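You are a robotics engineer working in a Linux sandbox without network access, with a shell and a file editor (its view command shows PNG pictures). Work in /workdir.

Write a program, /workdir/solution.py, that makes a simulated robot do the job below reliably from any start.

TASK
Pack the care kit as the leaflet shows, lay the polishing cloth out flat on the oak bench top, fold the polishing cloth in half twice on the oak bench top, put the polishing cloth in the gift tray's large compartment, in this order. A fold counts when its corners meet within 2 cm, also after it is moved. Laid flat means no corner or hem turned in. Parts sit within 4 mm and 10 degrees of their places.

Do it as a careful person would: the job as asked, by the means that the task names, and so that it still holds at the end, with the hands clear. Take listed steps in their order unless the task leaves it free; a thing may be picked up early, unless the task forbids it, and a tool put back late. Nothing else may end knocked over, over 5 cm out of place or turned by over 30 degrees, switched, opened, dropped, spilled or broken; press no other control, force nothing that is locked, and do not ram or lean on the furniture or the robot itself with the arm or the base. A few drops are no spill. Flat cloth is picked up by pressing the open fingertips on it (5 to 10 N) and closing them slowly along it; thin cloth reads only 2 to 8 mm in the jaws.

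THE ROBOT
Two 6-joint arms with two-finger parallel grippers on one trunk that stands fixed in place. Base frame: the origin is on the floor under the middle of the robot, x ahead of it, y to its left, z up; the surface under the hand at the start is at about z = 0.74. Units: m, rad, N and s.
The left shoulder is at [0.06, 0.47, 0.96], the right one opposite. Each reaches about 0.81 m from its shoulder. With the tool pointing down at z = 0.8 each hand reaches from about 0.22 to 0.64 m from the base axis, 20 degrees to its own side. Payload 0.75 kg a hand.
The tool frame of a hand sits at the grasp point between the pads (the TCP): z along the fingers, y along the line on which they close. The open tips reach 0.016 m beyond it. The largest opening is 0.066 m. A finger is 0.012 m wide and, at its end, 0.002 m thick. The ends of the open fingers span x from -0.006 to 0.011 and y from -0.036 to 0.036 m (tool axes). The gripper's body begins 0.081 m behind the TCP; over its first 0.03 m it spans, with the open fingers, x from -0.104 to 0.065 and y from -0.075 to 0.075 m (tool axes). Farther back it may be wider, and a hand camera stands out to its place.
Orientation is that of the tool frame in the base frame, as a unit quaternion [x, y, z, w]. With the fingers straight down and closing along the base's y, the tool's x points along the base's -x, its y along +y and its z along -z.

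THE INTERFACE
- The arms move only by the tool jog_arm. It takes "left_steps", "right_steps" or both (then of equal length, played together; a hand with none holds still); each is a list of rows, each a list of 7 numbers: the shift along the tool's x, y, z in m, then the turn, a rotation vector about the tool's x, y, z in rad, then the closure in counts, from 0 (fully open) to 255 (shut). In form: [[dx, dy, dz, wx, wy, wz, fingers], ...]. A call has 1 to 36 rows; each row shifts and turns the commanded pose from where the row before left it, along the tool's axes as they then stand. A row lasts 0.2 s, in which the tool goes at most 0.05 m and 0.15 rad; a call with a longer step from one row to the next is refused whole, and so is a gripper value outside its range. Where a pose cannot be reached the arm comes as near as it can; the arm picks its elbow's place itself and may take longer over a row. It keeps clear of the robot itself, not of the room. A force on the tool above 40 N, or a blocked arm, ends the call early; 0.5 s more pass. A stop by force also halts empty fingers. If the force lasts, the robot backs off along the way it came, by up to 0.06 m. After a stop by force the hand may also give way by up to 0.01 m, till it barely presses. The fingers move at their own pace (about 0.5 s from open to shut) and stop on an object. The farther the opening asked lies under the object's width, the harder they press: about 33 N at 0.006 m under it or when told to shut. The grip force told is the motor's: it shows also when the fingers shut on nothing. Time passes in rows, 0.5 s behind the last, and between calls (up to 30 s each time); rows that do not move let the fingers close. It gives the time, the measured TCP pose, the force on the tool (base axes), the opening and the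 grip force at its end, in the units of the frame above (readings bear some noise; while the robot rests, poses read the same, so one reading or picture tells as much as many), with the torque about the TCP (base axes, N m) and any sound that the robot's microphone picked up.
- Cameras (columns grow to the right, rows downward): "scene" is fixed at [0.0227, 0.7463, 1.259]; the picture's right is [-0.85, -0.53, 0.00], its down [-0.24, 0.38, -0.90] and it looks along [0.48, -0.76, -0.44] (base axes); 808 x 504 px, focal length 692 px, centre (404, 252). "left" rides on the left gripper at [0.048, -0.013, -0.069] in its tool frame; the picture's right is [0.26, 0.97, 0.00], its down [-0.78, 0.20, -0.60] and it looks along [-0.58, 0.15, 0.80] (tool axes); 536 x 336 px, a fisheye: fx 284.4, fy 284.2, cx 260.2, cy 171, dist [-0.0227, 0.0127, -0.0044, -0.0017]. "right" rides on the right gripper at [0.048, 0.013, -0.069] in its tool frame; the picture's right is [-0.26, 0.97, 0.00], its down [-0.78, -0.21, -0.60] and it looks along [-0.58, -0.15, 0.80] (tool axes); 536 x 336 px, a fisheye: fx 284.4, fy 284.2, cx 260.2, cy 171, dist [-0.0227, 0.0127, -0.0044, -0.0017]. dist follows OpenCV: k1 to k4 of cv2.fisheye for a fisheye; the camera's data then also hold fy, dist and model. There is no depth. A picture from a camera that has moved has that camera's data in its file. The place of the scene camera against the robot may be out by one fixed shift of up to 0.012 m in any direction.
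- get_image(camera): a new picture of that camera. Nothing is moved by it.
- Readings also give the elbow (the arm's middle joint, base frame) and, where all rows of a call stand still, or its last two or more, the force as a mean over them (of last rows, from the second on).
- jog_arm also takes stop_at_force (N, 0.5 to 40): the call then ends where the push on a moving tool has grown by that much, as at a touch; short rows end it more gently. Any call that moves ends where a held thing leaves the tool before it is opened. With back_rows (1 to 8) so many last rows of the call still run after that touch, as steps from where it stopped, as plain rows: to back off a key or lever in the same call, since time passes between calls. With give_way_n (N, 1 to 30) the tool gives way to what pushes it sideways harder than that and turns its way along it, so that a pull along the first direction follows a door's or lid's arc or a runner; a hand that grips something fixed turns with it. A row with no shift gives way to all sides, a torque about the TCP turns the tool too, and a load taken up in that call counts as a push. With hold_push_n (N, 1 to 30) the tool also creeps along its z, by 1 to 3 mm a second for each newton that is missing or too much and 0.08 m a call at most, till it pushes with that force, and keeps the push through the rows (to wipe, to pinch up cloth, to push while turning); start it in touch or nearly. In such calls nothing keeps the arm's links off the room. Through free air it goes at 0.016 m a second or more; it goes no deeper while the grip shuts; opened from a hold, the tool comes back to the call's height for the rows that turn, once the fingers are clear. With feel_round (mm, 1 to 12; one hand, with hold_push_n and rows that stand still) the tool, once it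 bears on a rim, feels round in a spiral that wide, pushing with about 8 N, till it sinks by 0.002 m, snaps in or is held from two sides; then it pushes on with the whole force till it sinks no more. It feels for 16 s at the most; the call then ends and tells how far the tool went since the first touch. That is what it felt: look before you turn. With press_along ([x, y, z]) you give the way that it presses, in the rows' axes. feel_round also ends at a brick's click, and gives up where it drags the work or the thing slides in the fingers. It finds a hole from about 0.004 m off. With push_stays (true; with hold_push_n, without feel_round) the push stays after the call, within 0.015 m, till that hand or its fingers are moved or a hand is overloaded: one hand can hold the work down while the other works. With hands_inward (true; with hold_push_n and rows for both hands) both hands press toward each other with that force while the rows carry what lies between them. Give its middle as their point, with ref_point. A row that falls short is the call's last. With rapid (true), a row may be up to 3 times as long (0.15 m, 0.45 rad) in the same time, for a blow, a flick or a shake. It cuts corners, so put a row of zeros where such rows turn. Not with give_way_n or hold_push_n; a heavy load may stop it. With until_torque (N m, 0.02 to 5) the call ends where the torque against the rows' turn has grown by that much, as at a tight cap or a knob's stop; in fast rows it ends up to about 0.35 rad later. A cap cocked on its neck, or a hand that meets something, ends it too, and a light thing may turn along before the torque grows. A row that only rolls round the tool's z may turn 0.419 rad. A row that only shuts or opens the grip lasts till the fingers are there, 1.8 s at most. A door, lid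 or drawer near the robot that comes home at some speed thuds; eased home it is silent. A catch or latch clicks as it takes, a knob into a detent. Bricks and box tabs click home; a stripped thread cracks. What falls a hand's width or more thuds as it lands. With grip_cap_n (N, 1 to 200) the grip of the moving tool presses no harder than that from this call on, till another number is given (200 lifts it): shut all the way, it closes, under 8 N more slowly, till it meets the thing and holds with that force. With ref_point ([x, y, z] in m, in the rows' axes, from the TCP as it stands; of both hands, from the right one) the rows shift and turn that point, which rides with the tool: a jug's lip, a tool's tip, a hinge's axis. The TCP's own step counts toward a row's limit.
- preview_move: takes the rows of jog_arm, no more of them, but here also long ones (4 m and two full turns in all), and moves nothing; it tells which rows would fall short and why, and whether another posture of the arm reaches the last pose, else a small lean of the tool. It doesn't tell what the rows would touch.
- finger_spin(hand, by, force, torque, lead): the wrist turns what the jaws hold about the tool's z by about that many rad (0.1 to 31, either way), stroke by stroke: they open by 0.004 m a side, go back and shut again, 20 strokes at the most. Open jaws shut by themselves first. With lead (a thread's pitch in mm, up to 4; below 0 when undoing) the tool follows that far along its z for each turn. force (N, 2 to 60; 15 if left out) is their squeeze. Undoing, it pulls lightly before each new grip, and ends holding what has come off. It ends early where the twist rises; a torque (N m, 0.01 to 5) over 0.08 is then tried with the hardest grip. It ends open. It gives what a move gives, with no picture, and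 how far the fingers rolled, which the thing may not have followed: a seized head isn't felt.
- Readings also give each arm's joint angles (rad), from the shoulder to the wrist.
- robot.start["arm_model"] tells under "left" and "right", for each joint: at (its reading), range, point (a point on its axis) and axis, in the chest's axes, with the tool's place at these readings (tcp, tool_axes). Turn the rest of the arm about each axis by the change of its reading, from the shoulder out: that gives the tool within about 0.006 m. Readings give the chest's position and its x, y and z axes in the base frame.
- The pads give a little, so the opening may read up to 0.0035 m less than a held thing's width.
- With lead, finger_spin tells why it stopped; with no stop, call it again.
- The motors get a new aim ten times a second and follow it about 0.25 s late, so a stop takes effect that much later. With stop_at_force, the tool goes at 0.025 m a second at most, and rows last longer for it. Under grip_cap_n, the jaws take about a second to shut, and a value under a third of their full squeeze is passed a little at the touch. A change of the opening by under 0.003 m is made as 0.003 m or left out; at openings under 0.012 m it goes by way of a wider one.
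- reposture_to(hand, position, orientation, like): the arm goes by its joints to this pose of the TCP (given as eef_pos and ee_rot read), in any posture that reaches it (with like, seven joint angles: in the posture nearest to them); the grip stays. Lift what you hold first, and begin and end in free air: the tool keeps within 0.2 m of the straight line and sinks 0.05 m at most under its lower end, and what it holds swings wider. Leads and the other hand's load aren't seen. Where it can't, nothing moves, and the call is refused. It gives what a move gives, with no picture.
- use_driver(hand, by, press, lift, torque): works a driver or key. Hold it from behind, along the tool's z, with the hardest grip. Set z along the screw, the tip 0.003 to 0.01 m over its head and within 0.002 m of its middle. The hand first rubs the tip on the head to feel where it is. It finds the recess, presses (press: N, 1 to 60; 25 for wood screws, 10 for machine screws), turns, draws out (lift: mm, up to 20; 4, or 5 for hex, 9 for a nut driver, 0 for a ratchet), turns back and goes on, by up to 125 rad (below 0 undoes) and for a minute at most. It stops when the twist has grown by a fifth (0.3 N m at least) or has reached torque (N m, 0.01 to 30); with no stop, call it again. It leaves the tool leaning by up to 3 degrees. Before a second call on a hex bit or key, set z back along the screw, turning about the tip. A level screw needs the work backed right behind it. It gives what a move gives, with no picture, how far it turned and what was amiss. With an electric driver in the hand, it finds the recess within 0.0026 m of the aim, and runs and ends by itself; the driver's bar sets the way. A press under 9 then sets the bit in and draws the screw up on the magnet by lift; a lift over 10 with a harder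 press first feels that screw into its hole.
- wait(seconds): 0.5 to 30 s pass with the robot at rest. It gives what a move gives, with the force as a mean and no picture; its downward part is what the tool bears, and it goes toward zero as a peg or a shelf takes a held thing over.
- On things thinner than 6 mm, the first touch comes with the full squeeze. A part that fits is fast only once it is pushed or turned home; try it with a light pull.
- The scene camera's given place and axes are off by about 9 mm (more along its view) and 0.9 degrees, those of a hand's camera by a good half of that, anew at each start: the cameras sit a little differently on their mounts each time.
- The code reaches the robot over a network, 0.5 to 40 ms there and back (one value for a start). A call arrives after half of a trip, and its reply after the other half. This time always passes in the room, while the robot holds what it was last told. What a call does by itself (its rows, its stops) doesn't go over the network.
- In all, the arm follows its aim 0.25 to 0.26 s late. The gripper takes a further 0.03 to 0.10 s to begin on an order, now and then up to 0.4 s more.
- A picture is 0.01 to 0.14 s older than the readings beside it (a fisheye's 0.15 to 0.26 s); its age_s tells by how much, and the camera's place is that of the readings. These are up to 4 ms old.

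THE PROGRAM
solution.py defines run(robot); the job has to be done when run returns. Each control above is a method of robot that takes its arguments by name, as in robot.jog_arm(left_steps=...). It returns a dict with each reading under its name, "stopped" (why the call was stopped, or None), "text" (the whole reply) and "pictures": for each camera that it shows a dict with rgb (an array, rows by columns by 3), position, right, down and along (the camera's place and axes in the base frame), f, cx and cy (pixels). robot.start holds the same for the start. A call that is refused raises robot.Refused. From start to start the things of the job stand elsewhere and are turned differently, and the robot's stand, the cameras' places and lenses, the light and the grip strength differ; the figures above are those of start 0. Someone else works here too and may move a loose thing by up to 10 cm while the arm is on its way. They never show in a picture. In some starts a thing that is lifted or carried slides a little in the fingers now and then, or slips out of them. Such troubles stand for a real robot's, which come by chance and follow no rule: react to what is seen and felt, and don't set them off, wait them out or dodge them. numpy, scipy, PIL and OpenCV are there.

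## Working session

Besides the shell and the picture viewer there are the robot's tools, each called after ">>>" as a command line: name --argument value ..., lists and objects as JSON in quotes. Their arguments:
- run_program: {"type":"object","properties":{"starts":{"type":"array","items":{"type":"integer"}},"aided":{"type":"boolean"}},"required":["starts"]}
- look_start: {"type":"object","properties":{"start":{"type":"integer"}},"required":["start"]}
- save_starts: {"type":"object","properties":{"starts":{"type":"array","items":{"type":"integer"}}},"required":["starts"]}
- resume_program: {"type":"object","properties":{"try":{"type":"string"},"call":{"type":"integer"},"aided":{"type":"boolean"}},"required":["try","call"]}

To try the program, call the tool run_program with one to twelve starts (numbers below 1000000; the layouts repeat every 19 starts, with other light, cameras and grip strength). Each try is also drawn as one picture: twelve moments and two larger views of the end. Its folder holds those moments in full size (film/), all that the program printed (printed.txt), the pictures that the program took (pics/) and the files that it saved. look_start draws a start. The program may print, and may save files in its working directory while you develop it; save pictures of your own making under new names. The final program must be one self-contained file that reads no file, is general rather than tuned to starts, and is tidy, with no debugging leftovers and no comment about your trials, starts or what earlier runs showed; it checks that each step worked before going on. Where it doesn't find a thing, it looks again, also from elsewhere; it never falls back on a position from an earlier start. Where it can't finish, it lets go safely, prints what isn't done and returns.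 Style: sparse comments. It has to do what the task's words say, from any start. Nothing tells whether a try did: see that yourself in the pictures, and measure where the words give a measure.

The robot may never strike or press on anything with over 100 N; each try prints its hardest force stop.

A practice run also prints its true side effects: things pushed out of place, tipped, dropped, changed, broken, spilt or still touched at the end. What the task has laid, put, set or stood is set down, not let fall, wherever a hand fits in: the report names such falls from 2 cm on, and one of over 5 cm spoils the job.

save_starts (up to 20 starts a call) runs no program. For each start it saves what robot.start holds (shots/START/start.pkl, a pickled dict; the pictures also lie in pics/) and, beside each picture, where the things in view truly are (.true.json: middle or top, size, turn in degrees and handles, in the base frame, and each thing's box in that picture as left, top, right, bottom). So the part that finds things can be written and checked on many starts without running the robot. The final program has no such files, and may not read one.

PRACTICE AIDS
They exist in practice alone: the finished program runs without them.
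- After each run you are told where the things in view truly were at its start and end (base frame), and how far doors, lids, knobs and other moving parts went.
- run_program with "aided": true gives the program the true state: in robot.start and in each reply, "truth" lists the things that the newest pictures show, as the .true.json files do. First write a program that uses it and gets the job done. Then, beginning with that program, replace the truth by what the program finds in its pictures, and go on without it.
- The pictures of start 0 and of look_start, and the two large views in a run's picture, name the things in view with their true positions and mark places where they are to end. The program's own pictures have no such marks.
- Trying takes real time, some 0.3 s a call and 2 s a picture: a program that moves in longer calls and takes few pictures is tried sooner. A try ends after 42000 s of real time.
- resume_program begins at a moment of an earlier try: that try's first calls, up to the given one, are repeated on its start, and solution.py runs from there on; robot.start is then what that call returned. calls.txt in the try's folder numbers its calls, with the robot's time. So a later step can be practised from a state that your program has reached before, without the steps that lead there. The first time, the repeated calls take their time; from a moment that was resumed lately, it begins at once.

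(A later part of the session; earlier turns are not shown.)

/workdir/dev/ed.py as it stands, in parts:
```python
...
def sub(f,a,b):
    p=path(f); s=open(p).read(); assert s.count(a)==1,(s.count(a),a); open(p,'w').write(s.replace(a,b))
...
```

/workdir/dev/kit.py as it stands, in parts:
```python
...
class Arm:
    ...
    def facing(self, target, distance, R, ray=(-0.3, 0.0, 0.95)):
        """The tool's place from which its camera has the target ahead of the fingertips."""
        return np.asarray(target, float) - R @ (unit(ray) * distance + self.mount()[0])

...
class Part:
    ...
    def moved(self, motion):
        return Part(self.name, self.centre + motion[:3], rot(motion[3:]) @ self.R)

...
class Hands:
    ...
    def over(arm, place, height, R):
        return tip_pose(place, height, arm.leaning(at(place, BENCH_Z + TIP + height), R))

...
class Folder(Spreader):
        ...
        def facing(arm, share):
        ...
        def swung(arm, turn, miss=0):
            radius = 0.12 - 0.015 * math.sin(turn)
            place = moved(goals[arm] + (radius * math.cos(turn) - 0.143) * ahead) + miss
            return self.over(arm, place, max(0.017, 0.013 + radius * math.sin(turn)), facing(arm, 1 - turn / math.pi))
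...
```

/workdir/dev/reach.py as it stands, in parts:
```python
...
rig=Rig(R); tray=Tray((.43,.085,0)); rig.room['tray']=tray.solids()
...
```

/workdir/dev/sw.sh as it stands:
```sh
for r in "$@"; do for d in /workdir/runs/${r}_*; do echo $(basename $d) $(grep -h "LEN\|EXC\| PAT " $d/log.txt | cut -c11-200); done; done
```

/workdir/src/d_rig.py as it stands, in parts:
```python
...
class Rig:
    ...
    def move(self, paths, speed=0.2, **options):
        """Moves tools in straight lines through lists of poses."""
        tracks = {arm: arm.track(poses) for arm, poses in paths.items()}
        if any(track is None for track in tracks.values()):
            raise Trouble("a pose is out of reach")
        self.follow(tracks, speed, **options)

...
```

>>> resume_program --try "174_start151" --call 393 --aided true

```text
start 151: the program ran to its end; ended at 766 s after 25 calls; force stops 0; side effects: care basket was pushed out of place; picture: runs/184_start151/film.png
truly, at the start (base frame, m): silver dip jar middle [0.404, 0.25, 0.772], turned -83.0 degrees; gem wash bottle middle [0.462, 0.25, 0.786], turned 39.0 degrees; rouge stick middle [0.344, 0.35, 0.75], turned -1.0 degrees; polish stick middle [0.411, 0.314, 0.772], turned 106.0 degrees; buffing block middle [0.3, 0.213, 0.764], turned 91.0 degrees; polishing cloth middle [0.632, -0.434, 0.759], its own corners [[0.709, -0.332, 0.781], [0.531, -0.367, 0.745], [0.547, -0.526, 0.745], [0.723, -0.481, 0.747]], 41% lying open; oak bench top top [0.645, 0.085, 0.74], turned -90.0 degrees; gift tray's large compartment top [0.396, 0.085, 0.745], turned -90.0 degrees; gift tray middle [0.43, 0.085, 0.753], turned -90.0 degrees; care goods board middle [0.44, 0.265, 0.744], turned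 -90.0 degrees; small basket middle [0.628, -0.433, 0.77], turned -85.0 degrees
truly, at the end (base frame, m): silver dip jar middle [0.518, 0.128, 0.769], turned -117.0 degrees; gem wash bottle middle [0.519, 0.08, 0.783], turned -25.0 degrees; rouge stick middle [0.518, 0.176, 0.777], turned 138.0 degrees; polish stick middle [0.519, -0.004, 0.777], turned 132.0 degrees; buffing block middle [0.52, 0.035, 0.768], turned 89.0 degrees; polishing cloth middle [0.387, -0.151, 0.746], its own corners [[0.424, -0.236, 0.741], [0.434, -0.225, 0.747], [0.434, -0.224, 0.743], [0.423, -0.231, 0.744]], 26% lying open; oak bench top top [0.645, 0.085, 0.74], turned -90.0 degrees; gift tray's large compartment top [0.395, 0.085, 0.745], turned -90.0 degrees; gift tray middle [0.43, 0.085, 0.753], turned -90.0 degrees; care goods board middle [0.44, 0.265, 0.744], turned -90.0 degrees; small basket middle [0.718, -0.481, 0.77], turned -91.0 degrees
```

>>> resume_program --try "174_start151" --call 393 --aided true

```text
start 151: the program ran to its end; ended at 759 s after 24 calls; force stops 0; side effects: care basket was pushed out of place; picture: runs/185_start151/film.png
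truly, at the start (base frame, m): silver dip jar middle [0.404, 0.25, 0.772], turned -83.0 degrees; gem wash bottle middle [0.462, 0.25, 0.786], turned 39.0 degrees; rouge stick middle [0.344, 0.35, 0.75], turned -1.0 degrees; polish stick middle [0.411, 0.314, 0.772], turned 106.0 degrees; buffing block middle [0.3, 0.213, 0.764], turned 91.0 degrees; polishing cloth middle [0.632, -0.434, 0.759], its own corners [[0.709, -0.332, 0.781], [0.531, -0.367, 0.745], [0.547, -0.526, 0.745], [0.723, -0.481, 0.747]], 41% lying open; oak bench top top [0.645, 0.085, 0.74], turned -90.0 degrees; gift tray's large compartment top [0.396, 0.085, 0.745], turned -90.0 degrees; gift tray middle [0.43, 0.085, 0.753], turned -90.0 degrees; care goods board middle [0.44, 0.265, 0.744], turned -90.0 degrees; small basket middle [0.628, -0.433, 0.77], turned -85.0 degrees
truly, at the end (base frame, m): silver dip jar middle [0.518, 0.128, 0.769], turned -117.0 degrees; gem wash bottle middle [0.519, 0.08, 0.783], turned -25.0 degrees; rouge stick middle [0.518, 0.176, 0.777], turned 138.0 degrees; polish stick middle [0.519, -0.004, 0.777], turned 132.0 degrees; buffing block middle [0.52, 0.035, 0.768], turned 89.0 degrees; polishing cloth middle [0.389, -0.154, 0.746], its own corners [[0.43, -0.235, 0.741], [0.448, -0.228, 0.746], [0.455, -0.227, 0.743], [0.428, -0.231, 0.743]], 27% lying open; oak bench top top [0.645, 0.085, 0.74], turned -90.0 degrees; gift tray's large compartment top [0.395, 0.085, 0.745], turned -90.0 degrees; gift tray middle [0.43, 0.085, 0.753], turned -90.0 degrees; care goods board middle [0.44, 0.265, 0.744], turned -90.0 degrees; small basket middle [0.718, -0.481, 0.77], turned -91.0 degrees
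```

>>> resume_program --try "174_start151" --call 393 --aided true

```text
start 151: the program ran to its end; ended at 758 s after 24 calls; force stops 0; side effects: care basket was pushed out of place; picture: runs/186_start151/film.png
truly, at the start (base frame, m): silver dip jar middle [0.404, 0.25, 0.772], turned -83.0 degrees; gem wash bottle middle [0.462, 0.25, 0.786], turned 39.0 degrees; rouge stick middle [0.344, 0.35, 0.75], turned -1.0 degrees; polish stick middle [0.411, 0.314, 0.772], turned 106.0 degrees; buffing block middle [0.3, 0.213, 0.764], turned 91.0 degrees; polishing cloth middle [0.632, -0.434, 0.759], its own corners [[0.709, -0.332, 0.781], [0.531, -0.367, 0.745], [0.547, -0.526, 0.745], [0.723, -0.481, 0.747]], 41% lying open; oak bench top top [0.645, 0.085, 0.74], turned -90.0 degrees; gift tray's large compartment top [0.396, 0.085, 0.745], turned -90.0 degrees; gift tray middle [0.43, 0.085, 0.753], turned -90.0 degrees; care goods board middle [0.44, 0.265, 0.744], turned -90.0 degrees; small basket middle [0.628, -0.433, 0.77], turned -85.0 degrees
truly, at the end (base frame, m): silver dip jar middle [0.518, 0.128, 0.769], turned -117.0 degrees; gem wash bottle middle [0.519, 0.08, 0.783], turned -25.0 degrees; rouge stick middle [0.518, 0.176, 0.777], turned 138.0 degrees; polish stick middle [0.519, -0.004, 0.777], turned 132.0 degrees; buffing block middle [0.52, 0.035, 0.768], turned 89.0 degrees; polishing cloth middle [0.385, -0.153, 0.746], its own corners [[0.429, -0.234, 0.741], [0.441, -0.228, 0.746], [0.457, -0.215, 0.741], [0.428, -0.229, 0.743]], 27% lying open; oak bench top top [0.645, 0.085, 0.74], turned -90.0 degrees; gift tray's large compartment top [0.395, 0.085, 0.745], turned -90.0 degrees;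 gift tray middle [0.43, 0.085, 0.753], turned -90.0 degrees; care goods board middle [0.44, 0.265, 0.744], turned -90.0 degrees; small basket middle [0.718, -0.481, 0.77], turned -91.0 degrees
```

```bash
cd /workdir/dev; sh sw.sh 184 185 186; grep -h " release \|second_fold@" ../runs/18[456]_*/log.txt | cut -c1-140
```

```text
184_start151 LEN 136 128 PAT [[10, 12, 2], [-1, 5, 3], [10, 11, 6]] 16 16
185_start151 LEN 147 132 PAT [[25, 8, 2], [-2, 4, 2], [18, 7, 5]] 27 27
186_start151 LEN 150 138 PAT [[28, 19, 0], [-1, 5, 2], [12, 6, 5]] 34 34
 403  732   release [425, -105, 22] [409, -191, 17] [[425,-235,1],[415,-229,31],[420,-226,33],[423,-230,4]] 0.24
 406  743  second_fold@380   w18.5/18.1 [[425,-236,1],[434,-219,30],[437,-220,24],[424,-231,4]] 0.25
 403  733   release [427, -107, 22] [410, -194, 17] [[427,-235,1],[416,-230,31],[420,-229,33],[426,-230,4]] 0.24
 405  736  second_fold@380   w18.5/18.1 [[427,-236,1],[444,-228,17],[450,-227,10],[426,-231,3]] 0.26
 403  733   release [428, -108, 21] [411, -193, 17] [[427,-233,1],[416,-231,32],[420,-227,34],[426,-229,3]] 0.24
 405  735  second_fold@380   w18.5/18.1 [[428,-233,1],[437,-229,13],[455,-214,3],[426,-229,3]] 0.26
```

```bash
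cd /workdir; cp dev/final_173.py solution.py; ls; ls src dev; wc -l src/* dev/final_173.py; cat src/m_folds.py
```

```text
__pycache__
build.py
crop.py
dev
last.sh
mont.py
pics
runs
shots
solution.py
src
start0
tmp
dev:
__pycache__
a.py
acts.sh
b.py
b2.py
ba1.py
ba2.py
c1.py
cache.py
collect.py
common.py
common_old.py
cs.py
d1.py
d10.py
d11.py
d12.py
d13.py
d2.py
d3.py
d4.py
d5.py
d6.py
d7.py
d8.py
d9.py
dry.py
e.py
ed.py
ev.py
f1.py
f2.py
final_173.py
folds.py
fv.py
g1.py
g2.py
h1.py
j1.py
k1.py
k2.py
k3.py
k4.py
kit.py
l1.py
l2.py
lag.py
lag2.py
lag3.py
last.py
lg.sh
m1.py
m2.py
m3.py
m4.py
m5.py
m6.py
mid.py
mk.py
n1.py
n10.py
n11.py
n12.py
n13.py
n14.py
n15.py
n16.py
n17.py
n18.py
n2.py
n3.py
n4.py
n5.py
n6.py
n7.py
n8.py
n9.py
o1.py
off.py
outl.py
p0.py
p1.py
p10.py
p2.py
p3.py
p4.py
p5.py
p6.py
p7.py
p8.py
p9.py
par.sh
pk.sh
pl.sh
pp.py
pr.py
pv.py
q.py
q1.py
q2.py
q3.py
reach.py
rec.py
rel.sh
s1.py
s10.py
s2.py
s3.py
s4.py
s5.py
s6.py
s7.py
s8.py
s9.py
sees.py
show.py
smoke.py
st.py
stub.py
sum.sh
sw.sh
t1.py
t2.py
t3.py
t4.py
t5.py
t6.py
t7.py
tracer.py
u1.py
u2.py
u3.py
u4.py
u5.py
u6.py
u7.py
u8.py
u9.py
up.py
v1.py
v2.py
v3.py
v4.py
v5.py
v6.py
w1.py
w2.py
x.txt
x2.py
x3.py
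x_b.py
x_c.py
x_cloth.py
x_d.py
x_f.py
x_flat.py
x_job.py
x_l.py
x_mid.py
x_n.py
x_p.py
x_pack.py
x_pp.py
x_r.py
x_rel.py
x_s.py
x_sw.py
x_t.py
x_u.py
x_v.py
x_w.py
z.py
z2.py
z3.py

src:
__pycache__
a_geom.py
b_view.py
c_arm.py
d_rig.py
e_tray.py
f_survey.py
g_bench.py
h_parts.py
i_packer.py
k_outline.py
l_folder.py
m_folds.py
n_job.py
      0 src/__pycache__
    157 src/a_geom.py
    198 src/b_view.py
    168 src/c_arm.py
    164 src/d_rig.py
    202 src/e_tray.py
     90 src/f_survey.py
     94 src/g_bench.py
    179 src/h_parts.py
    351 src/i_packer.py
    192 src/k_outline.py
    472 src/l_folder.py
    230 src/m_folds.py
     55 src/n_job.py
   2552 dev/final_173.py
   5104 total


class Uneven(Trouble):
    """A fold has to be made anew."""


class Folder(Spreader):
    """Folds the flat cloth twice and lays it in the tray."""
    TWIST, SPAN = 0.2, 0.04

    def shift(self, outline, to, tail, slack=0.012):
        """Slides the folded cloth to a place and squares it there, its loose side toward `tail`."""
        for _ in range(4):
            by = round(wrap(bearing(tail) - bearing(self.tail) + outline.yaw()) / (math.pi / 2)) * math.pi / 2 - outline.yaw()
            if norm(to - outline.centre) < slack and abs(by) < 6.5 * slack:
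                return outline
            self.turn(outline, to, by)
            outline = self.see(0.25)
        raise Trouble("the cloth does not slide to its place")

    def midline(self, outline):
        """For each hand the end of the line that halves the cloth, and the way outward there."""
        ahead, out = self.axes(outline)
        return {arm: ((outline.corner(ahead, way) + outline.corner(-ahead, way)) / 2 + 0.001 * ahead, way)
                for arm, way in ((self.helper, -out), (self.main, out))}

    def pinch_at(self, outline, place, way):
        """The place and yaw of a pinch on the midline. Jaws set a little askew keep both halves in line."""
        return outline.hem(place, way) - 0.02 * way, outline.yaw() + self.side * (math.pi / 2 + self.TWIST)

    def foldable(self, outline):
        place, yaw = self.pinch_at(outline, *self.midline(outline)[self.helper])
        return abs(outline.yaw()) < 0.12 and next(self.stances(self.helper, [place], [yaw], self.SPAN), None) is not None

    def take_midline(self, outline):
        """Pinches both ends of the line that halves the cloth, a hand at each."""
        rig, helper, main, ends = self.rig, self.helper, self.main, self.midline(outline)
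        facing = self.side_by_side({arm: self.pinch_at(outline, *ends[arm]) for arm in ends}, self.SPAN)
        for arm in ends:
            self.recheck(arm, outline)

        def pose(arm, height):
            return tip_pose(self.pinch_at(outline, *ends[arm])[0], height, facing[arm])
        rig.move({arm: [pose(arm, 0.05), pose(arm, 0.016)] for arm in ends}, 0.08, opening=self.SPAN, trust=1)
        rig.move({helper: [pose(helper, 0.006)], main: [pose(main, 0.003)]}, 0.04, trust=0)
        self.press(main, [(main.aim(), self.SPAN)] * 4, 5)
        for arm in ends:
            self.gather(arm)
        self.lift(helper, main, rise=0.02, still=2)
        if not (self.holds(helper) and self.holds(main)):
            self.let_go(helper, main, opening=0.025)
            raise Trouble("the cloth cannot be pinched")

    def first_fold(self, outline):
        """Lets the cloth hang doubled from its middle line, and draws it onto the bench with the fold toward the tray."""
        self.take_midline(outline)
        holds = {arm: (at(arm.tips(), 0), arm.aim()[1]) for arm in self.rig.arms}
        middle, end = at(self.helper.tips() + self.main.tips(), 0) / 2, self.spot(0.155, 0.045)
        start = end + 0.18 * self.out

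        def pose(arm, place, height, share, lean=0.0):
            (tips, R), turn = holds[arm], rz(-share * (self.side * math.pi / 2 + outline.yaw()))
            R = rot(np.cross(self.out, UP) * lean) @ turn @ blend(R, downward(bearing(-R[:, 0])), share)
            return self.over(arm, place + turn @ (tips - middle), height, R)
        up = [(middle, 0.15, 0)] + [(middle + t * (start - middle), 0.16, t) for t in (0.25, 0.5, 0.75, 1)]
        down = [(start + t * (end - start), height, 1, lean) for t, height, lean in
                ((0, 0.134, 0), (0.2, 0.122, 0), (0.38, 0.106, 0.03), (0.6, 0.072, 0.1), (0.78, 0.04, 0.2), (0.91, 0.022, 0.3), (1, 0.014, 0.3))]
        for marks, still in (([(middle, 0.09, 0)], 2), (up, 5), (down, 0)):
            self.rig.move({arm: [pose(arm, *mark) for mark in marks] for arm in holds}, 0.1, still=still)
        self.let_go(*holds, opening=0.025)
        self.last_seen, self.tail = end + 0.07 * self.out, self.out

    def take_fold(self, arm, outline, place, inward):
        """Slips one finger, held as flat as there is room for, under a folded edge and shuts the jaws while they go on inward."""
        def pose(depth, height, opening=0.028):
            return finger_pose(edge + depth * inward, self.floor(edge) + height, R, opening)
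        edge = outline.hem(place(), -inward)
        for lean in (0.78, 0.74, 0.66, 0.55):
            R = downward(wrap(2 * bearing(inward) + math.pi) / 2, lean, bearing(inward))
            if arm.solve(*pose(-0.02, 0), 0.002) is not None and self.rig.hand_gap(pose(-0.014, 0.002), 0.028, ("bench",)) > 0:
                break
        for bite in (0.008, 0.013, 0.018):
            self.hover(arm, outline.hem(place(), -inward), R, 0.04)
            self.recheck(arm, outline)
            edge = outline.hem(place(), -inward)
            if self.rig.hand_gap(pose(-0.014, 0.006), 0.028, ("bench",)) < 0:
                raise Trouble("the hand has no room at the cloth")
            self.rig.move({arm: [pose(-0.014, 0.04), pose(-0.014, 0.014)]}, 0.08, opening=0.028, trust=1)
            self.rig.move({arm: [pose(-0.014, 0.001)]}, 0.04, trust=0)
            steps = [(-0.014, 0.028), *np.linspace((-0.014, 0.028), (bite, 0.028), 5),
                     *np.linspace((bite, 0.028), (bite + 0.012, 0), 8)] + [(bite + 0.012, 0)] * 2
            self.press(arm, [(pose(depth, 0.001, width), width) for depth, width in steps], 3)
            if self.holds(arm):
                return
            self.let_go(arm, opening=0.02)
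        raise Trouble("the cloth cannot be taken by its fold")

    def take_corners(self, outline, entry, low):
        """Runs a finger under the strip's raised end and along it to the free corners, and shuts the jaws on both."""
        rig, arm, (ahead, out) = self.rig, self.main, self.axes(outline)
        R = rot(np.cross(UP, out) * 0.45) @ downward(bearing(-out), 0.72, bearing(ahead))
        rig.go(arm, arm.solve(*finger_pose(outline.corner(-ahead, out), 0.05, R, 0.05)), 0.05, alone=False, still=1)
        outline.refresh(rig.look(arm))
        start, clamp = entry - 0.015 * ahead, outline.corner(-ahead, out) - 0.027 * out + 0.017 * ahead
        with contextlib.suppress(Stopped):
            rig.move({arm: [finger_pose(start, height, R, 0.05) for height in (0.025, 0.014)]}, 0.08, trust=1)
            rig.move({arm: [finger_pose(p, low, R, 0.05) for p in (start, entry + 0.018 * ahead, clamp)]}, 0.04, still=1)
            rig.play({arm: self.rows(arm, [(finger_pose(clamp, low, R, w), w) for w in np.r_[np.linspace(0.05, 0, 10), 0, 0]])})
        if not (self.holds(arm) and self.holds(self.helper)):
            rig.move({arm: [(arm.aim()[0] + 0.01 * UP, R)]}, 0.02, opening=max(arm.opening, 0.012))
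            rig.move({arm: [(arm.aim()[0] - 0.03 * R[:, 2], R)]}, 0.05)

    def take_end(self, outline, slack):
        """Takes the strip's near end, with one hand at the fold and one at the free corners."""
        def fold_end():
            if not outline.even(slack):
                raise Uneven("the first fold is uneven")
            return outline.corner(-ahead, -out) + 0.014 * ahead
        rig, helper, (ahead, out) = self.rig, self.helper, self.axes(outline)
        rig.park(self.main)
        self.take_fold(helper, outline, fold_end, out)
        hold, first, R = at(helper.tips(), 0), helper.aim()[1], downward(bearing(ahead), 0.9, bearing(out))
        rig.move({helper: [self.over(helper, hold + 0.005 * out, 0.044, R)]}, 0.08, still=1, trust=1)
        for height, aside, low in ((0.055, 0.042, 0.007), (0.065, 0.032, 0.003)):
            if self.holds(helper) and not self.holds(self.main):
                for _ in range(3):
                    if helper.tips()[2] < BENCH_Z + height - 0.007:
                        rig.move({helper: [self.over(helper, hold + 0.16 * height * out, height, R)]}, 0.08, still=1, trust=0.8)
                self.take_corners(outline, outline.hem(hold + aside * out, -ahead), low)
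        if not (self.holds(helper) and self.holds(self.main)):
            rig.move({helper: [self.over(helper, hold, 0.012, first)]}, 0.08)
            self.let_go(helper, opening=0.02)
            raise Trouble("the strip's end cannot be taken")

    def second_fold(self, outline, slack):
        """Turns the strip's near end over onto its far one, which the lift draws into the reach of both hands."""
        outline = self.shift(outline, self.spot(0.475 - self.origin[0], 0.153), self.out)
        rig, helper, main, before, (ahead, out) = self.rig, self.helper, self.main, copy.copy(outline), self.axes(outline)
        corner, hem = before.corner(ahead, out), unit(before.corner(ahead, -out) - before.corner(ahead, out))
        self.take_end(outline, slack)
        goals = {helper: corner + (0.029 + min(0.093, norm(main.tips() - helper.tips()))) * hem, main: corner + 0.029 * hem}

        def facing(arm, share):
            def curve(*values):
                return np.interp(share, (0.1, 0.3, 0.5, 1), values)
            if arm is main:
                R = downward(bearing(-out), curve(0.7, 0.3, 0, -0.7), bearing(ahead))
                return rot(np.cross(UP, out) * curve(0.2, 0.15, 0.3, 0.3)) @ R
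            R = downward(0, curve(0.9, 0.75, 0.55, 0.55), bearing(self.out))
            return rz(-0.3 * self.side * share) @ R @ rz(self.side * min(1.9, 2.5 * share))

        def raised(arm, far, height, share):
            top = goals[arm] + (max(self.front + 0.062, 0.29) - goals[arm][0]) * ahead
            return self.over(arm, arm.tips() + far * (top - arm.tips()), height, facing(arm, share))

        def swung(arm, turn, miss=0):
            radius = 0.12 - 0.015 * math.sin(turn)
            place = moved(goals[arm] + (radius * math.cos(turn) - 0.143) * ahead) + miss
            return self.over(arm, place, max(0.017, 0.013 + radius * math.sin(turn)), facing(arm, 1 - turn / math.pi))
        rig.move({arm: [raised(arm, *mark) for mark in ((0.2, 0.053, 0.1), (0.7, 0.12, 0.3), (1, 0.175, 0.5))] for arm in goals}, 0.1, still=2)
        for turns in ((1.5, 1.0), (0.65, 0.35)):
            moved = before.slide([rig.look(arm) for arm in goals], ahead, 0.07, 0.23)
            rig.move({arm: [swung(arm, turn) for turn in turns] for arm in goals}, 0.1, still=2)
        miss = cloth_tip(rig.look(main), moved(corner), unit(moved(corner) - moved(corner - ahead - out))) - moved(corner)
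        rig.move({arm: [swung(arm, 0.2, miss + 0.007 * out), swung(arm, 0.0, miss)] for arm in goals}, 0.06, still=1)
        rig.play({arm: self.rows(arm, [((p + (arm is main) * R[:, 1] * np.sign(R[2, 1]) * w / 2, R), w) for w in (0.009, 0.018)])
                  for arm in goals for p, R in [arm.aim()]}, trust=0)
        rig.move({arm: [(p + far * (1 if arm is main else 0.3) * ahead + rise * UP, R)
                        for far, rise in ((0.015, 0.004), (0.032, 0.012), (0.036, 0.06))]
                  for arm in goals for p, R in [arm.aim()]}, 0.05)
        self.last_seen, self.tail = moved(before.centre + 0.07 * ahead), unit(ahead + out)

    def stow(self, outline):
        """Turns the packet's last fold toward the tray, and draws it by that fold into the large compartment."""
        find_tray(self.rig, self.tray, self.main)
        if not self.floor(outline.centre - 0.04 * self.out):
            outline = self.shift(outline, self.spot(0.125, 0.235), self.out - self.AHEAD, 0.04)
        arm, (ahead, out) = self.helper if self.floor(outline.centre - 0.04 * self.out) else self.main, self.axes(outline)
        self.take_fold(arm, outline, lambda: outline.centre - 0.07 * out - 0.005 * ahead, out)
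        middle, inward = at(self.tray.world([-0.04, 0, 0]), 0), -rz(self.tray.yaw) @ self.out
        start, first, last = at(arm.tips(), 0), arm.aim()[1], downward(self.tray.yaw + 0.1 * self.side)
        self.last_seen = middle = middle + (start - outline.centre) @ ahead * heading(self.tray.yaw)
        marks = [(start + 0.02 * inward, 0.04, 0.2)] + [
            (middle + far * inward, height, share) for far, height, share in ((-0.14, 0.065, 0.6), (-0.06, 0.065, 1), (0.018, 0.05, 1))
            if far > (start - middle) @ inward + 0.02] + [(middle + 0.045 * inward, 0.016, 1)]
        self.rig.move({arm: [self.over(arm, place, height, blend(first, last, t)) for place, height, t in marks]}, 0.1, trust=1)
        self.let_go(arm, opening=0.03, rise=0.09)

    def pat(self, outline):
        """Pats down the loose corners of the packet."""
        arm, floor, edges = self.main, self.floor(outline.centre), [way * np.sign(way @ self.tail) for way in self.axes(outline)]
        corner, way = outline.corner(*edges), unit(sum(edges))
        R = self.stance(arm, [corner - 0.016 * way], sorted([bearing(way), bearing(-way)], key=abs), 0.006, 0.4, 3 * floor)
        self.hover(arm, corner - 0.026 * way, R, 0.006)
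        self.rig.move({arm: [tip_pose(corner - 0.026 * way, floor + 0.035, R)]}, 0.08, trust=1, still=1)
        self.rig.move({arm: [tip_pose(corner - inset * way, floor + height, R) for inset, height in ((0.018, 0.017), (0.016, 0.003))]},
                      0.04, trust=0, still=10)
        self.lift(arm)

    def finish(self):
        """Looks at the cloth after each step and does what its shape calls for; an uneven fold is opened out again."""
        attempts, touches, even, self.last_seen = 0, [], True, self.see_basket().place
        for _ in range(16):
            try:
                outline, slack = attempts and self.see(0.25), 0.002 * (attempts - 1)
                if outline and outline.folded(2, slack + 0.012) and self.floor(outline.centre):
                    if self.tray.compartment_gap(outline.hem(outline.centre, self.out)) < -0.005 and len(touches) < 2:
                        touches.append(self.stow)
                    elif self.pat not in touches:
                        touches.append(self.pat)
                    elif self.tray.compartment_gap(outline.points) > -0.02:
                        return
                    else:
                        break
                    touches[-1](outline)
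                elif outline and outline.folded(2, slack):
                    with contextlib.suppress(Trouble):
                        self.pat(outline)
                    self.stow(outline)
                elif outline and outline.folded(1, slack) and even:
                    self.second_fold(outline, slack)
                else:
                    attempts, touches, even = attempts + 1, [], True
                    self.first_fold(self.spread(self.foldable, shake_out=attempts > 1 and outline.share < 0.4))
            except Trouble as trouble:
                even = not isinstance(trouble, Uneven)
                self.recover()
                if self.rig.clock > self.deadline:
                    raise
        raise Trouble("the cloth does not lie evenly folded in the compartment")wc: src/__pycache__: Is a directory
```

```bash
cd /workdir/dev; cat ed.py; cat mk.py; cat x_sw.py; cat x_f.py; cat x_job.py; cat ../build.py; cat cs.py; cat sum.sh; cat pk.sh; cat n7.py
```

```text
"""ed.sub(file,old,new); ed.fn(file,name,new_source) replaces a def (method or function)"""
import re,glob
def path(f): return glob.glob('/workdir/src/%s_*.py'%f)[0] if len(f)==1 else f
def sub(f,a,b):
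    p=path(f); s=open(p).read(); assert s.count(a)==1,(s.count(a),a); open(p,'w').write(s.replace(a,b))
def fn(f,name,new):
    p=path(f); L=open(p).read().split('\n')
    I=[i for i,l in enumerate(L) if re.match(r'\s*(def|class) %s\b'%name,l)]; assert len(I)==1,(name,I); i=I[0]
    ind=len(L[i])-len(L[i].lstrip()); j=i+1
    while j<len(L) and (not L[j].strip() or len(L[j])-len(L[j].lstrip())>ind): j+=1
    while not L[j-1].strip(): j-=1
    while L[i-1].strip().startswith('@'): i-=1
    new=new.strip('\n').split('\n') if new.strip() else []
    if not new:
        while not L[i-1].strip(): i-=1
    open(p,'w').write('\n'.join(L[:i]+new+L[j:]))
"""mk.py file : solution.py = head of x_cloth.py + file"""
import sys
open('/workdir/solution.py','w').write(open('/workdir/dev/x_cloth.py').read().split('#MAIN')[0]+open(sys.argv[1]).read())
import inspect as _i,textwrap
def patch(name,*pairs):
    src=textwrap.dedent(re.search(r'\n    def %s\(.*?\n(?=\n    def |\n\n)'%name,open(kit.__file__).read(),re.S).group(0))
    for a,b in zip(pairs[::2],pairs[1::2]): assert a in src,a; src=src.replace(a,b)
    ns={}; exec(src,kit.__dict__,ns); setattr(Folder,name,ns[name]); trace(Folder,name)
class Replay:
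    """serves recorded replies up to the resumed call, then the robot"""
    def __init__(s,robot,L): s.r,s.L,s.start,s.Refused=robot,L,robot.start,robot.Refused
    def __getattr__(s,name):
        def call(**kw):
            if s.L: x=s.L.pop(0); assert x[1]==name,(x[0],x[1],name); return x[3]
            return getattr(s.r,name)(**kw)
        return call
@guarded
def run(robot):
    V=variant(); d='%s_start%d'%(V[0],start_no()); T=open('/workdir/runs/%s/log.txt'%d).read().split('\n')
    N=[int(l.split()[0]) for l in T if 'take_end@' in l][0]
    n=max(k for k in (int(re.search(r'state(\d+)',p).group(1)) for p in glob.glob('/workdir/runs/%s/state*.pkl'%d)) if k<N)
    cache='/workdir/tmp/rep_%s.pkl'%d
    if not os.path.exists(cache):
        from rec import load
        pickle.dump([x for x in load('/workdir/runs/'+d) if n<x[0]<=N],open(cache,'wb'))
    f=resume(Replay(robot,pickle.load(open(cache,'rb'))),d,n)['f']; f=getattr(f,'folder',f); G.ctx['f']=f
    for st in V[1:]: exec(st,globals(),locals())
    f.second_fold(f.see(.25),0.01); G.ctx['after']='F2'; o=f.see(.25); a,out=f.axes(o)
    log('LEN',*[mm((o.hem(o.centre+s*out,a)-o.hem(o.centre+s*out,-a))@a) for s in (.05,-.05)]); f.pat(o)
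def steps(f):
    mv=f.rig.move
    def move(paths,*a,**k):
        if len(paths)<2: return mv(paths,*a,**k)
        for i in range(len(paths[f.main])):
            mv({x:p[i:i+1] for x,p in paths.items()},*a,**k); t=G.rec.tag; G.rec.tag='step'; pic('right','left','scene'); G.rec.tag=t
    f.rig.move=move; import tracer; tracer.save=lambda:0
def arc(*P,more=()):
    kit.ARC=np.array(P[::-1])/1000
    patch('second_fold','(radius * math.cos(turn) - 0.143)','np.interp(turn,(0,.2,.35,.65,1,1.5),ARC[:,0])','max(0.017, 0.013 + radius * math.sin(turn))','np.interp(turn,(0,.2,.35,.65,1,1.5),ARC[:,1])',*more)

LIMIT=1e9
def pst():
    n=G.ctx.get('name'); t=truth(n)
    return '' if not t else 'T%s t%d'%(mm(np.array(t['centre'])+G.off-[0,0,.74]),t['tilt'])
Part.brief=lambda p:'%s t%.1f'%(mm(p.centre-[0,0,.74]),math.degrees(angle(p.R[:,2],UP)))
_adv=Packer.advance
def adv(s,n): G.ctx['name']=n; return _adv(s,n)
Packer.advance=adv
_w=Packer.watch
def watch(s):
    h0=s.held; t0=s.tray.place.copy(); r=_w(s); p=s.held.carried_by(s.arm.pose()); foot=p.centre-p.R[:,2]*p.shape.half[2]*np.sign(p.R[2,2]); se=s.nearest_seat(p)
    log('  miss',((foot-s.tray.pocket(p.name))*1000).round(1),'rot',np.degrees(rotvec(p.R@se.R.T)).round(1),'dheld',((s.held.centre-h0.centre)*1000).round(1),'%.1f'%math.degrees(angle(s.held.R[:,2],h0.R[:,2])),'dtray',((s.tray.place-t0)*1000).round(1)); return r
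Packer.watch=watch
_pl=Packer.plan
def plan(s,p):
    g,k=_pl(s,p); log('  plan kind',k,'lean %.0f'%math.degrees(angle(g[0][1][:,2],-UP)),'slant %.0f'%math.degrees(angle(g[2].R[:,2],-UP)),'held',mm(g[2].centre)); return g,k
Packer.plan=plan
_cf=Packer.confirm
def confirm(s,names,views):
    r=_cf(s,names,views); log('  kit' if set(names)<=s.done else 'KIT',*['%s %s %.2f'%(n[:3],mm(s.parts[n].centre-s.nearest_seat(s.parts[n]).centre),s.parts[n].support(views,s.screens(n))[0]) for n in names]); return r
Packer.confirm=confirm
trace(Packer,'advance locate take enters insert set_down release pack',saving=('advance',),state=pst)
_init=Job.__init__
def init(s,rig):
    _init(s,rig); G.ctx=dict(f=s,job=s,quiet=('board','basket','walls'))
    if truth('gift tray'): G.off=at(s.tray.place[:2]-truth('gift tray')['centre'][:2],0)
Job.__init__=init
_fin=Folder.finish
def fin(s): G.ctx['f']=s; return _fin(s)
Folder.finish=fin
LIMIT=560
@guarded
def run(robot):
    Job(Rig(begin(robot))).fold(); log('END')

LIMIT=1e9
def pst():
    n=G.ctx.get('name'); t=truth(n)
    return '' if not t else 'T%s t%d'%(mm(np.array(t['centre'])+G.off-[0,0,.74]),t['tilt'])
Part.brief=lambda p:'%s t%.1f'%(mm(p.centre-[0,0,.74]),math.degrees(angle(p.R[:,2],UP)))
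_adv=Packer.advance
def adv(s,n): G.ctx['name']=n; return _adv(s,n)
Packer.advance=adv
_w=Packer.watch
def watch(s):
    h0=s.held; t0=s.tray.place.copy(); r=_w(s); p=s.held.carried_by(s.arm.pose()); foot=p.centre-p.R[:,2]*p.shape.half[2]*np.sign(p.R[2,2]); se=s.nearest_seat(p)
    log('  miss',((foot-s.tray.pocket(p.name))*1000).round(1),'rot',np.degrees(rotvec(p.R@se.R.T)).round(1),'dheld',((s.held.centre-h0.centre)*1000).round(1),'%.1f'%math.degrees(angle(s.held.R[:,2],h0.R[:,2])),'dtray',((s.tray.place-t0)*1000).round(1)); return r
Packer.watch=watch
_pl=Packer.plan
def plan(s,p):
    g,k=_pl(s,p); log('  plan kind',k,'lean %.0f'%math.degrees(angle(g[0][1][:,2],-UP)),'slant %.0f'%math.degrees(angle(g[2].R[:,2],-UP)),'held',mm(g[2].centre)); return g,k
Packer.plan=plan
_cf=Packer.confirm
def confirm(s,names,views):
    r=_cf(s,names,views); log('  kit' if set(names)<=s.done else 'KIT',*['%s %s %.2f'%(n[:3],mm(s.parts[n].centre-s.nearest_seat(s.parts[n]).centre),s.parts[n].support(views,s.screens(n))[0]) for n in names]); return r
Packer.confirm=confirm
trace(Packer,'advance locate take enters insert set_down release pack',saving=('advance',),state=pst)
_init=Job.__init__
def init(s,rig):
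    _init(s,rig); G.ctx=dict(f=s,job=s,quiet=('board','basket','walls'))
    if truth('gift tray'): G.off=at(s.tray.place[:2]-truth('gift tray')['centre'][:2],0)
Job.__init__=init
_fin=Folder.finish
def fin(s): G.ctx['f']=s; return _fin(s)
Folder.finish=fin
#JOB
@guarded
def run(robot):
    kit.run(begin(robot)); log('END')
import glob
src=''.join(open(f).read() for f in sorted(glob.glob('/workdir/src/[a-z]_*.py')))
open('/workdir/dev/kit.py','w').write(src)
"""cs.py: reads 'start [[..]]' lines, prints largest corner distance in mm"""
import sys,re,numpy as np
for l in sys.stdin:
    if l.strip():
        n,c=l.split(None,1); c=np.array(eval(c))*1000
        print(n,round(max(np.linalg.norm(a-b) for a in c for b in c),1),end=' | ')
print()
for d in /workdir/runs/$1; do echo -n "${d##*start}: "; grep -E " (draw_out|trail|lay|turn|tow|spread|recover|smooth|pluck)@| (F1|F2|PAT|IN|TROUBLE|EXC|near|CHECK) " $d/log.txt | grep -v "near .* [23]$" | sed 's/, /,/g' | awk '/RAISED/{sub(/@.*/,"",$3); printf "!%s ",$3; next} /spread@/{printf "FLAT%s(%s,t%s) ",substr($NF,2),$1,$2; next} /@/{sub(/@.*/,"",$3); printf "%s%s ",($3=="turn"?"u":$3=="tow"?"w":$3),substr($NF,3); next} {$2=""; printf "{%s} ",substr($0,1,75)}'; echo; done
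for d in /workdir/runs/$1; do echo -n "${d##*start}: "; grep -E "RAISED|near|stopp|apart|find_tray|^ *[0-9]+ +[0-9]+  advance|enters.*False|set_down|EXC" $d/log.txt | sed -e 's/^ *[0-9]* *\([0-9]*\) *advance@\([0-9]*\) \([a-z][a-z][a-z]\).*/\3@\2(\1)/' -e 's/^ *[0-9]* *[0-9]* *//' -e 's/ w[0-9.]*\/.*//' -e 's/RAISED/!/; s/Trouble//' | grep -v "^insert.*!\|^EXC.*cap\|^EXC.*time" | cut -c1-${2:-60} | head -22 | tr '\n' ';' | tr -s ' '; echo; done
"""n7.py RUNS: mean/sd of corners rel. c0 at F2, PAT, turned, final (first attempts)"""
from off import *
import t1
S={k:[] for k in ('F2','PAT','TURN','END')}
for d in t1.dirs(sys.argv[1:]):
    T=open(d+'/log.txt').read().split('\n')
    if sum(' F1 ' in l for l in T)!=1: continue
    cs=lambda l:np.array(eval(re.search(r'\[\[\S*\]\]',l).group(0))); row=[]
    for k,ls in (('F2',[T[i-1] for i,l in enumerate(T) if ' F2 ' in l]),('PAT',[T[i-1] for i,l in enumerate(T) if ' PAT ' in l]),('TURN',[l for l in T if ' shift@' in l][1:]),('END',[T[i-1] for i,l in enumerate(T) if ' IN ' in l])):
        if ls: c=cs(ls[-1]); S[k].append(c[[3,2,1]]-c[0]); row.append(round(max(norm(a-b) for a in c for b in c)))
    print(t1.nm(d),row,end=' ')
print()
for k,v in S.items():
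    if v: print(k,len(v),'c3,c2,c1:',np.mean(v,0).round().astype(int).tolist(),np.std(v,0).round().astype(int).tolist())
```

```bash
cd /workdir/dev; python3 - <<'EOF'
from ed import *
sub('m','''        def swung(arm, turn, miss=0):
            radius = 0.12 - 0.015 * math.sin(turn)
            place = moved(goals[arm] + (radius * math.cos(turn) - 0.143) * ahead) + miss
            return self.over(arm, place, max(0.017, 0.013 + radius * math.sin(turn)), facing(arm, 1 - turn / math.pi))
''','''        def swung(arm, back, height, share, miss=0):
            return self.over(arm, moved(goals[arm] - back * ahead) + miss, height, facing(arm, share))
''')
sub('m','''        for turns in ((1.5, 1.0), (0.65, 0.35)):
''','''        for marks in (((0.145, 0.113, 0.52), (0.113, 0.08, 0.68)), ((0.08, 0.055, 0.79), (0.048, 0.042, 0.89))):
''')
sub('m','[swung(arm, turn) for turn in turns]','[swung(arm, *mark) for mark in marks]')
sub('m','''        rig.move({arm: [swung(arm, 0.2, miss + 0.007 * out), swung(arm, 0.0, miss)] for arm in goals}, 0.06, still=1)
''','''        rig.move({arm: [swung(arm, 0.03, 0.034, 0.94, miss + 0.007 * out), swung(arm, 0.023, 0.017, 1, miss)] for arm in goals}, 0.06, still=1)
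''')
sub('m','''        rig.move({arm: [(p + far * (1 if arm is main else 0.3) * ahead + rise * UP, R)
                        for far, rise in ((0.015, 0.004), (0.032, 0.012), (0.036, 0.06))]
                  for arm in goals for p, R in [arm.aim()]}, 0.05)
''','''        for marks, speed in ((((0.015, 0.004), (0.032, 0.012)), 0.01), (((0.001, 0.012),), 0.01), (((0.003, 0.036),), 0.05)):
            rig.move({arm: [(p + far * (1 if arm is main else 0.3) * ahead + rise * UP, R) for far, rise in marks]
                      for arm in goals for p, R in [arm.aim()]}, speed)
''')
EOF
sed -n 1,170p ../src/d_rig.py
```

```text
class Stopped(Trouble):
    """The robot ended a move early."""


class Rig:
    """Both arms and the cameras."""

    def __init__(self, robot):
        self.robot, self.clock = robot, robot.start["clock"]
        self.left, self.right = self.arms = Arm(robot.start, "left"), Arm(robot.start, "right")
        self.scene_lens = Lens(robot.start["pictures"]["scene"])
        self.room = {"bench": [Solid((0.7, 0, BENCH_Z - 0.1), np.eye(3), (0.6, 1.0, 0.1))],
                     "trunk": [Solid((0, 0, 0.7), np.eye(3), (0.178, 0.6, 0.135))]}

    def other(self, arm):
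        return self.right if arm is self.left else self.left

    def look(self, arm=None):
        name = arm.side if arm else "scene"
        return View(self.robot.get_image(camera=name)["pictures"][name], arm.lens if arm else self.scene_lens, arm)

    def play(self, rows, trust=0.5, **options):
        """Runs jog rows; `trust` is how much of the miss at the end is put down to the commanded pose."""
        count = len(next(iter(rows.values())))
        for i in range(0, count, 36):
            try:
                reply = self.robot.jog_arm(**{a.side + "_steps": r[i:i + 36] for a, r in rows.items()}, **options)
            except self.robot.Refused as refusal:
                reply = dict(self.robot.wait(seconds=0.5), stopped=str(refusal))
            self.clock = reply["clock"]
            for arm in self.arms:
                arm.read(reply)
            astray = i + 36 >= count and trust and any(arm.astray() for arm in rows)
            if reply["stopped"] or astray:
                for arm in rows:
                    arm.rest()
                raise Stopped(reply["stopped"] or "an arm has not got to its goal")
        for arm in rows:
            arm.command = arm.chain.pose(arm.goal + arm.lead + trust * (arm.q - arm.goal))

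    def follow(self, tracks, speed=0.2, opening=None, still=0, **options):
        """Moves along tracks of joint angles, of one length for both arms, at a limited pace."""
        tracks = {a: np.vstack([a.goal] + list(t)) for a, t in tracks.items()}
        cost = 1e-6
        for arm, track in tracks.items():
            poses = [arm.chain.pose(q) for q in track]
            cost = np.maximum(cost, [max(norm(b[0] - a[0]) / min(0.2 * speed, 0.042), norm(rotvec(a[1].T @ b[1])) / 0.12)
                                     for a, b in zip(poses, poses[1:])])
            cost = np.maximum(cost, np.abs(np.diff(track, axis=0)).max(1) / 0.14)
        clock = np.r_[0, np.cumsum(cost)]
        times = np.linspace(0, clock[-1], math.ceil(clock[-1]) + 1)[1:]
        if clock[-1] > 2 and speed > 0.05:
            times = np.r_[0.3 * times[0], times[:-1], clock[-1] - 0.3 * times[0], clock[-1]]
        rows = {}
        for arm, track in tracks.items():
            steps = np.column_stack([np.interp(times, clock, column) for column in track.T])
            width = arm.opening if opening is None else opening
            rows[arm] = [arm.row(q, width) for q in list(steps) + [steps[-1]] * still]
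        self.play(rows, **options)

    def move(self, paths, speed=0.2, **options):
        """Moves tools in straight lines through lists of poses."""
        tracks = {arm: arm.track(poses) for arm, poses in paths.items()}
        if any(track is None for track in tracks.values()):
            raise Trouble("a pose is out of reach")
        self.follow(tracks, speed, **options)

    def home_in(self, arm, pose, point):
        """Comes down to a pose until a point of the tool reads true; friction then acts alike on the way on down."""
        p, R = pose
        q, back = arm.solve(p, R), arm.solve(p + 0.008 * UP, R)
        if q is None or back is None:
            raise Trouble("a pose is out of reach")
        back += 0.004 * np.sign(back - q)
        for _ in range(4):
            self.play({arm: [arm.row(k, arm.opening) for k in (back, back, (back + q) / 2, q, q)]}, trust=0.6)
            place, facing = arm.pose()
            if norm((place + facing @ point - p - R @ point) * (1, 1, 0.25)) < 0.0011:
                return

    def push(self, arm, rows, force, **options):
        """Runs rows while the tool bears down with a force."""
        with contextlib.suppress(Stopped):
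            self.play({arm: rows}, trust=0, hold_push_n=force, press_along=(-arm.aim()[1][2]).tolist(), **options)
            arm.goal = arm.q.copy()
            p, R = arm.chain.pose(arm.q + arm.lead)
            arm.command = p - 0.003 * UP, R

    def grip(self, arms, opening, rows=1, **options):
        steps = {a: [a.row(a.goal, w) for w in np.linspace(a.opening, opening, rows + 1)[1:]] for a in arms}
        self.play(steps, trust=0.0, **options)

    def gap(self, points, ignore=()):
        """The least distance from points to the known things in the room."""
        return min(solid.gaps(points).min() for name, solids in self.room.items() if name not in ignore
                   for solid in solids)

    def hand_gap(self, pose, opening, ignore=(), touch=()):
        """The room round a hand at a pose; its fingers alone may touch the things named in `touch`."""
        p, R = pose
        return min(self.gap(p + finger_points(round(opening, 3)) @ R.T, (*ignore, *touch)),
                   self.gap(p + HAND_BODY @ R.T, ignore) - 0.003)

    def arm_gap(self, arm, q, opening=None):
        (p, R), opening = arm.pose(q), arm.opening if opening is None else opening
        points = np.vstack([finger_points(round(opening, 3)), HAND_BODY, arm.load])
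        return min(self.gap(p + points @ R.T), self.gap(arm.balls(q)[3:12]) - 0.03)

    def apart(self, arm, q, other_q=None):
        other = self.other(arm)
        offsets = arm.balls(q)[:, None] - other.balls(other.goal if other_q is None else other_q)
        return float((np.linalg.norm(offsets, axis=-1) - BALL_RADII - BALL_RADII[:, None]).min())

    def route(self, arm, q, opening):
        """Joint angles by which the arm gets to q clear of the room and the other arm, or None."""
        def raised(q, z, pull):
            p, R = arm.pose(q)
            p = at(p - pull * unit(at(p - arm.chain.shoulder, 0)), max(z, p[2]))
            lifted = arm.solve(p, arm.leaning(p, R))
            return q if lifted is None or np.abs(lifted - q).max() > 1.2 else lifted

        def clear(way):
            track = np.vstack([np.linspace(a, b, int(np.abs((b - a) * [1, 1, 1, 0.4, 0.4, 0.2]).max() / 0.04) + 2)[1:]
                               for a, b in zip(way, way[1:])])
            for k in track:
                p = arm.pose(k)[0]
                need = min([0.018] + [gap - 0.003 + 0.1 * max(0.0, norm(p - place) - 0.04) for place, gap in ends])
                if self.arm_gap(arm, k, opening) < need or self.apart(arm, k) < between:
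                    return None
            return track
        ends = [(arm.pose(k)[0], self.arm_gap(arm, k, opening)) for k in (arm.goal, q)]
        between = min(0.015, self.apart(arm, arm.goal) - 0.003)
        for z, pull in ((0, 0), (0.84, 0), (0.87, 0), (0.9, 0), (0.93, 0), (0.96, 0.06), (0.87, 0.15), (1.05, 0.04), (1.05, 0.15)):
            track = clear([arm.goal, raised(arm.goal, z, pull), raised(q, z, pull), q] if z else [arm.goal, q])
            if track is not None:
                return track
        return None

    def go(self, arm, q, opening=None, speed=0.2, alone=True, **options):
        """Takes an arm through free air to joint angles q; if it works alone, the other one makes way."""
        if q is None:
            raise Trouble("a pose is out of reach")
        widest = max(arm.opening, opening or 0.0, arm.width)
        track = self.route(arm, q, widest)
        if track is None and alone:
            self.park(self.other(arm))
            track = self.route(arm, q, widest)
        if track is None:
            raise Trouble(f"there is no free way for the {arm.side} arm")
        self.follow({arm: track}, speed, opening, **options)

    def park(self, arm):
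        """Takes an arm out of the way; if the other one blocks it, that one goes first."""
        def withdraw(arm):
            q = arm.solve(arm.chain.shoulder + [0.27, -0.05 * arm.outward, 0.07], downward(0))
            if np.abs(q - arm.goal).max() > 0.1:
                self.go(arm, q, alone=False)
        try:
            withdraw(arm)
        except Trouble:
            withdraw(self.other(arm))
            withdraw(arm)
```

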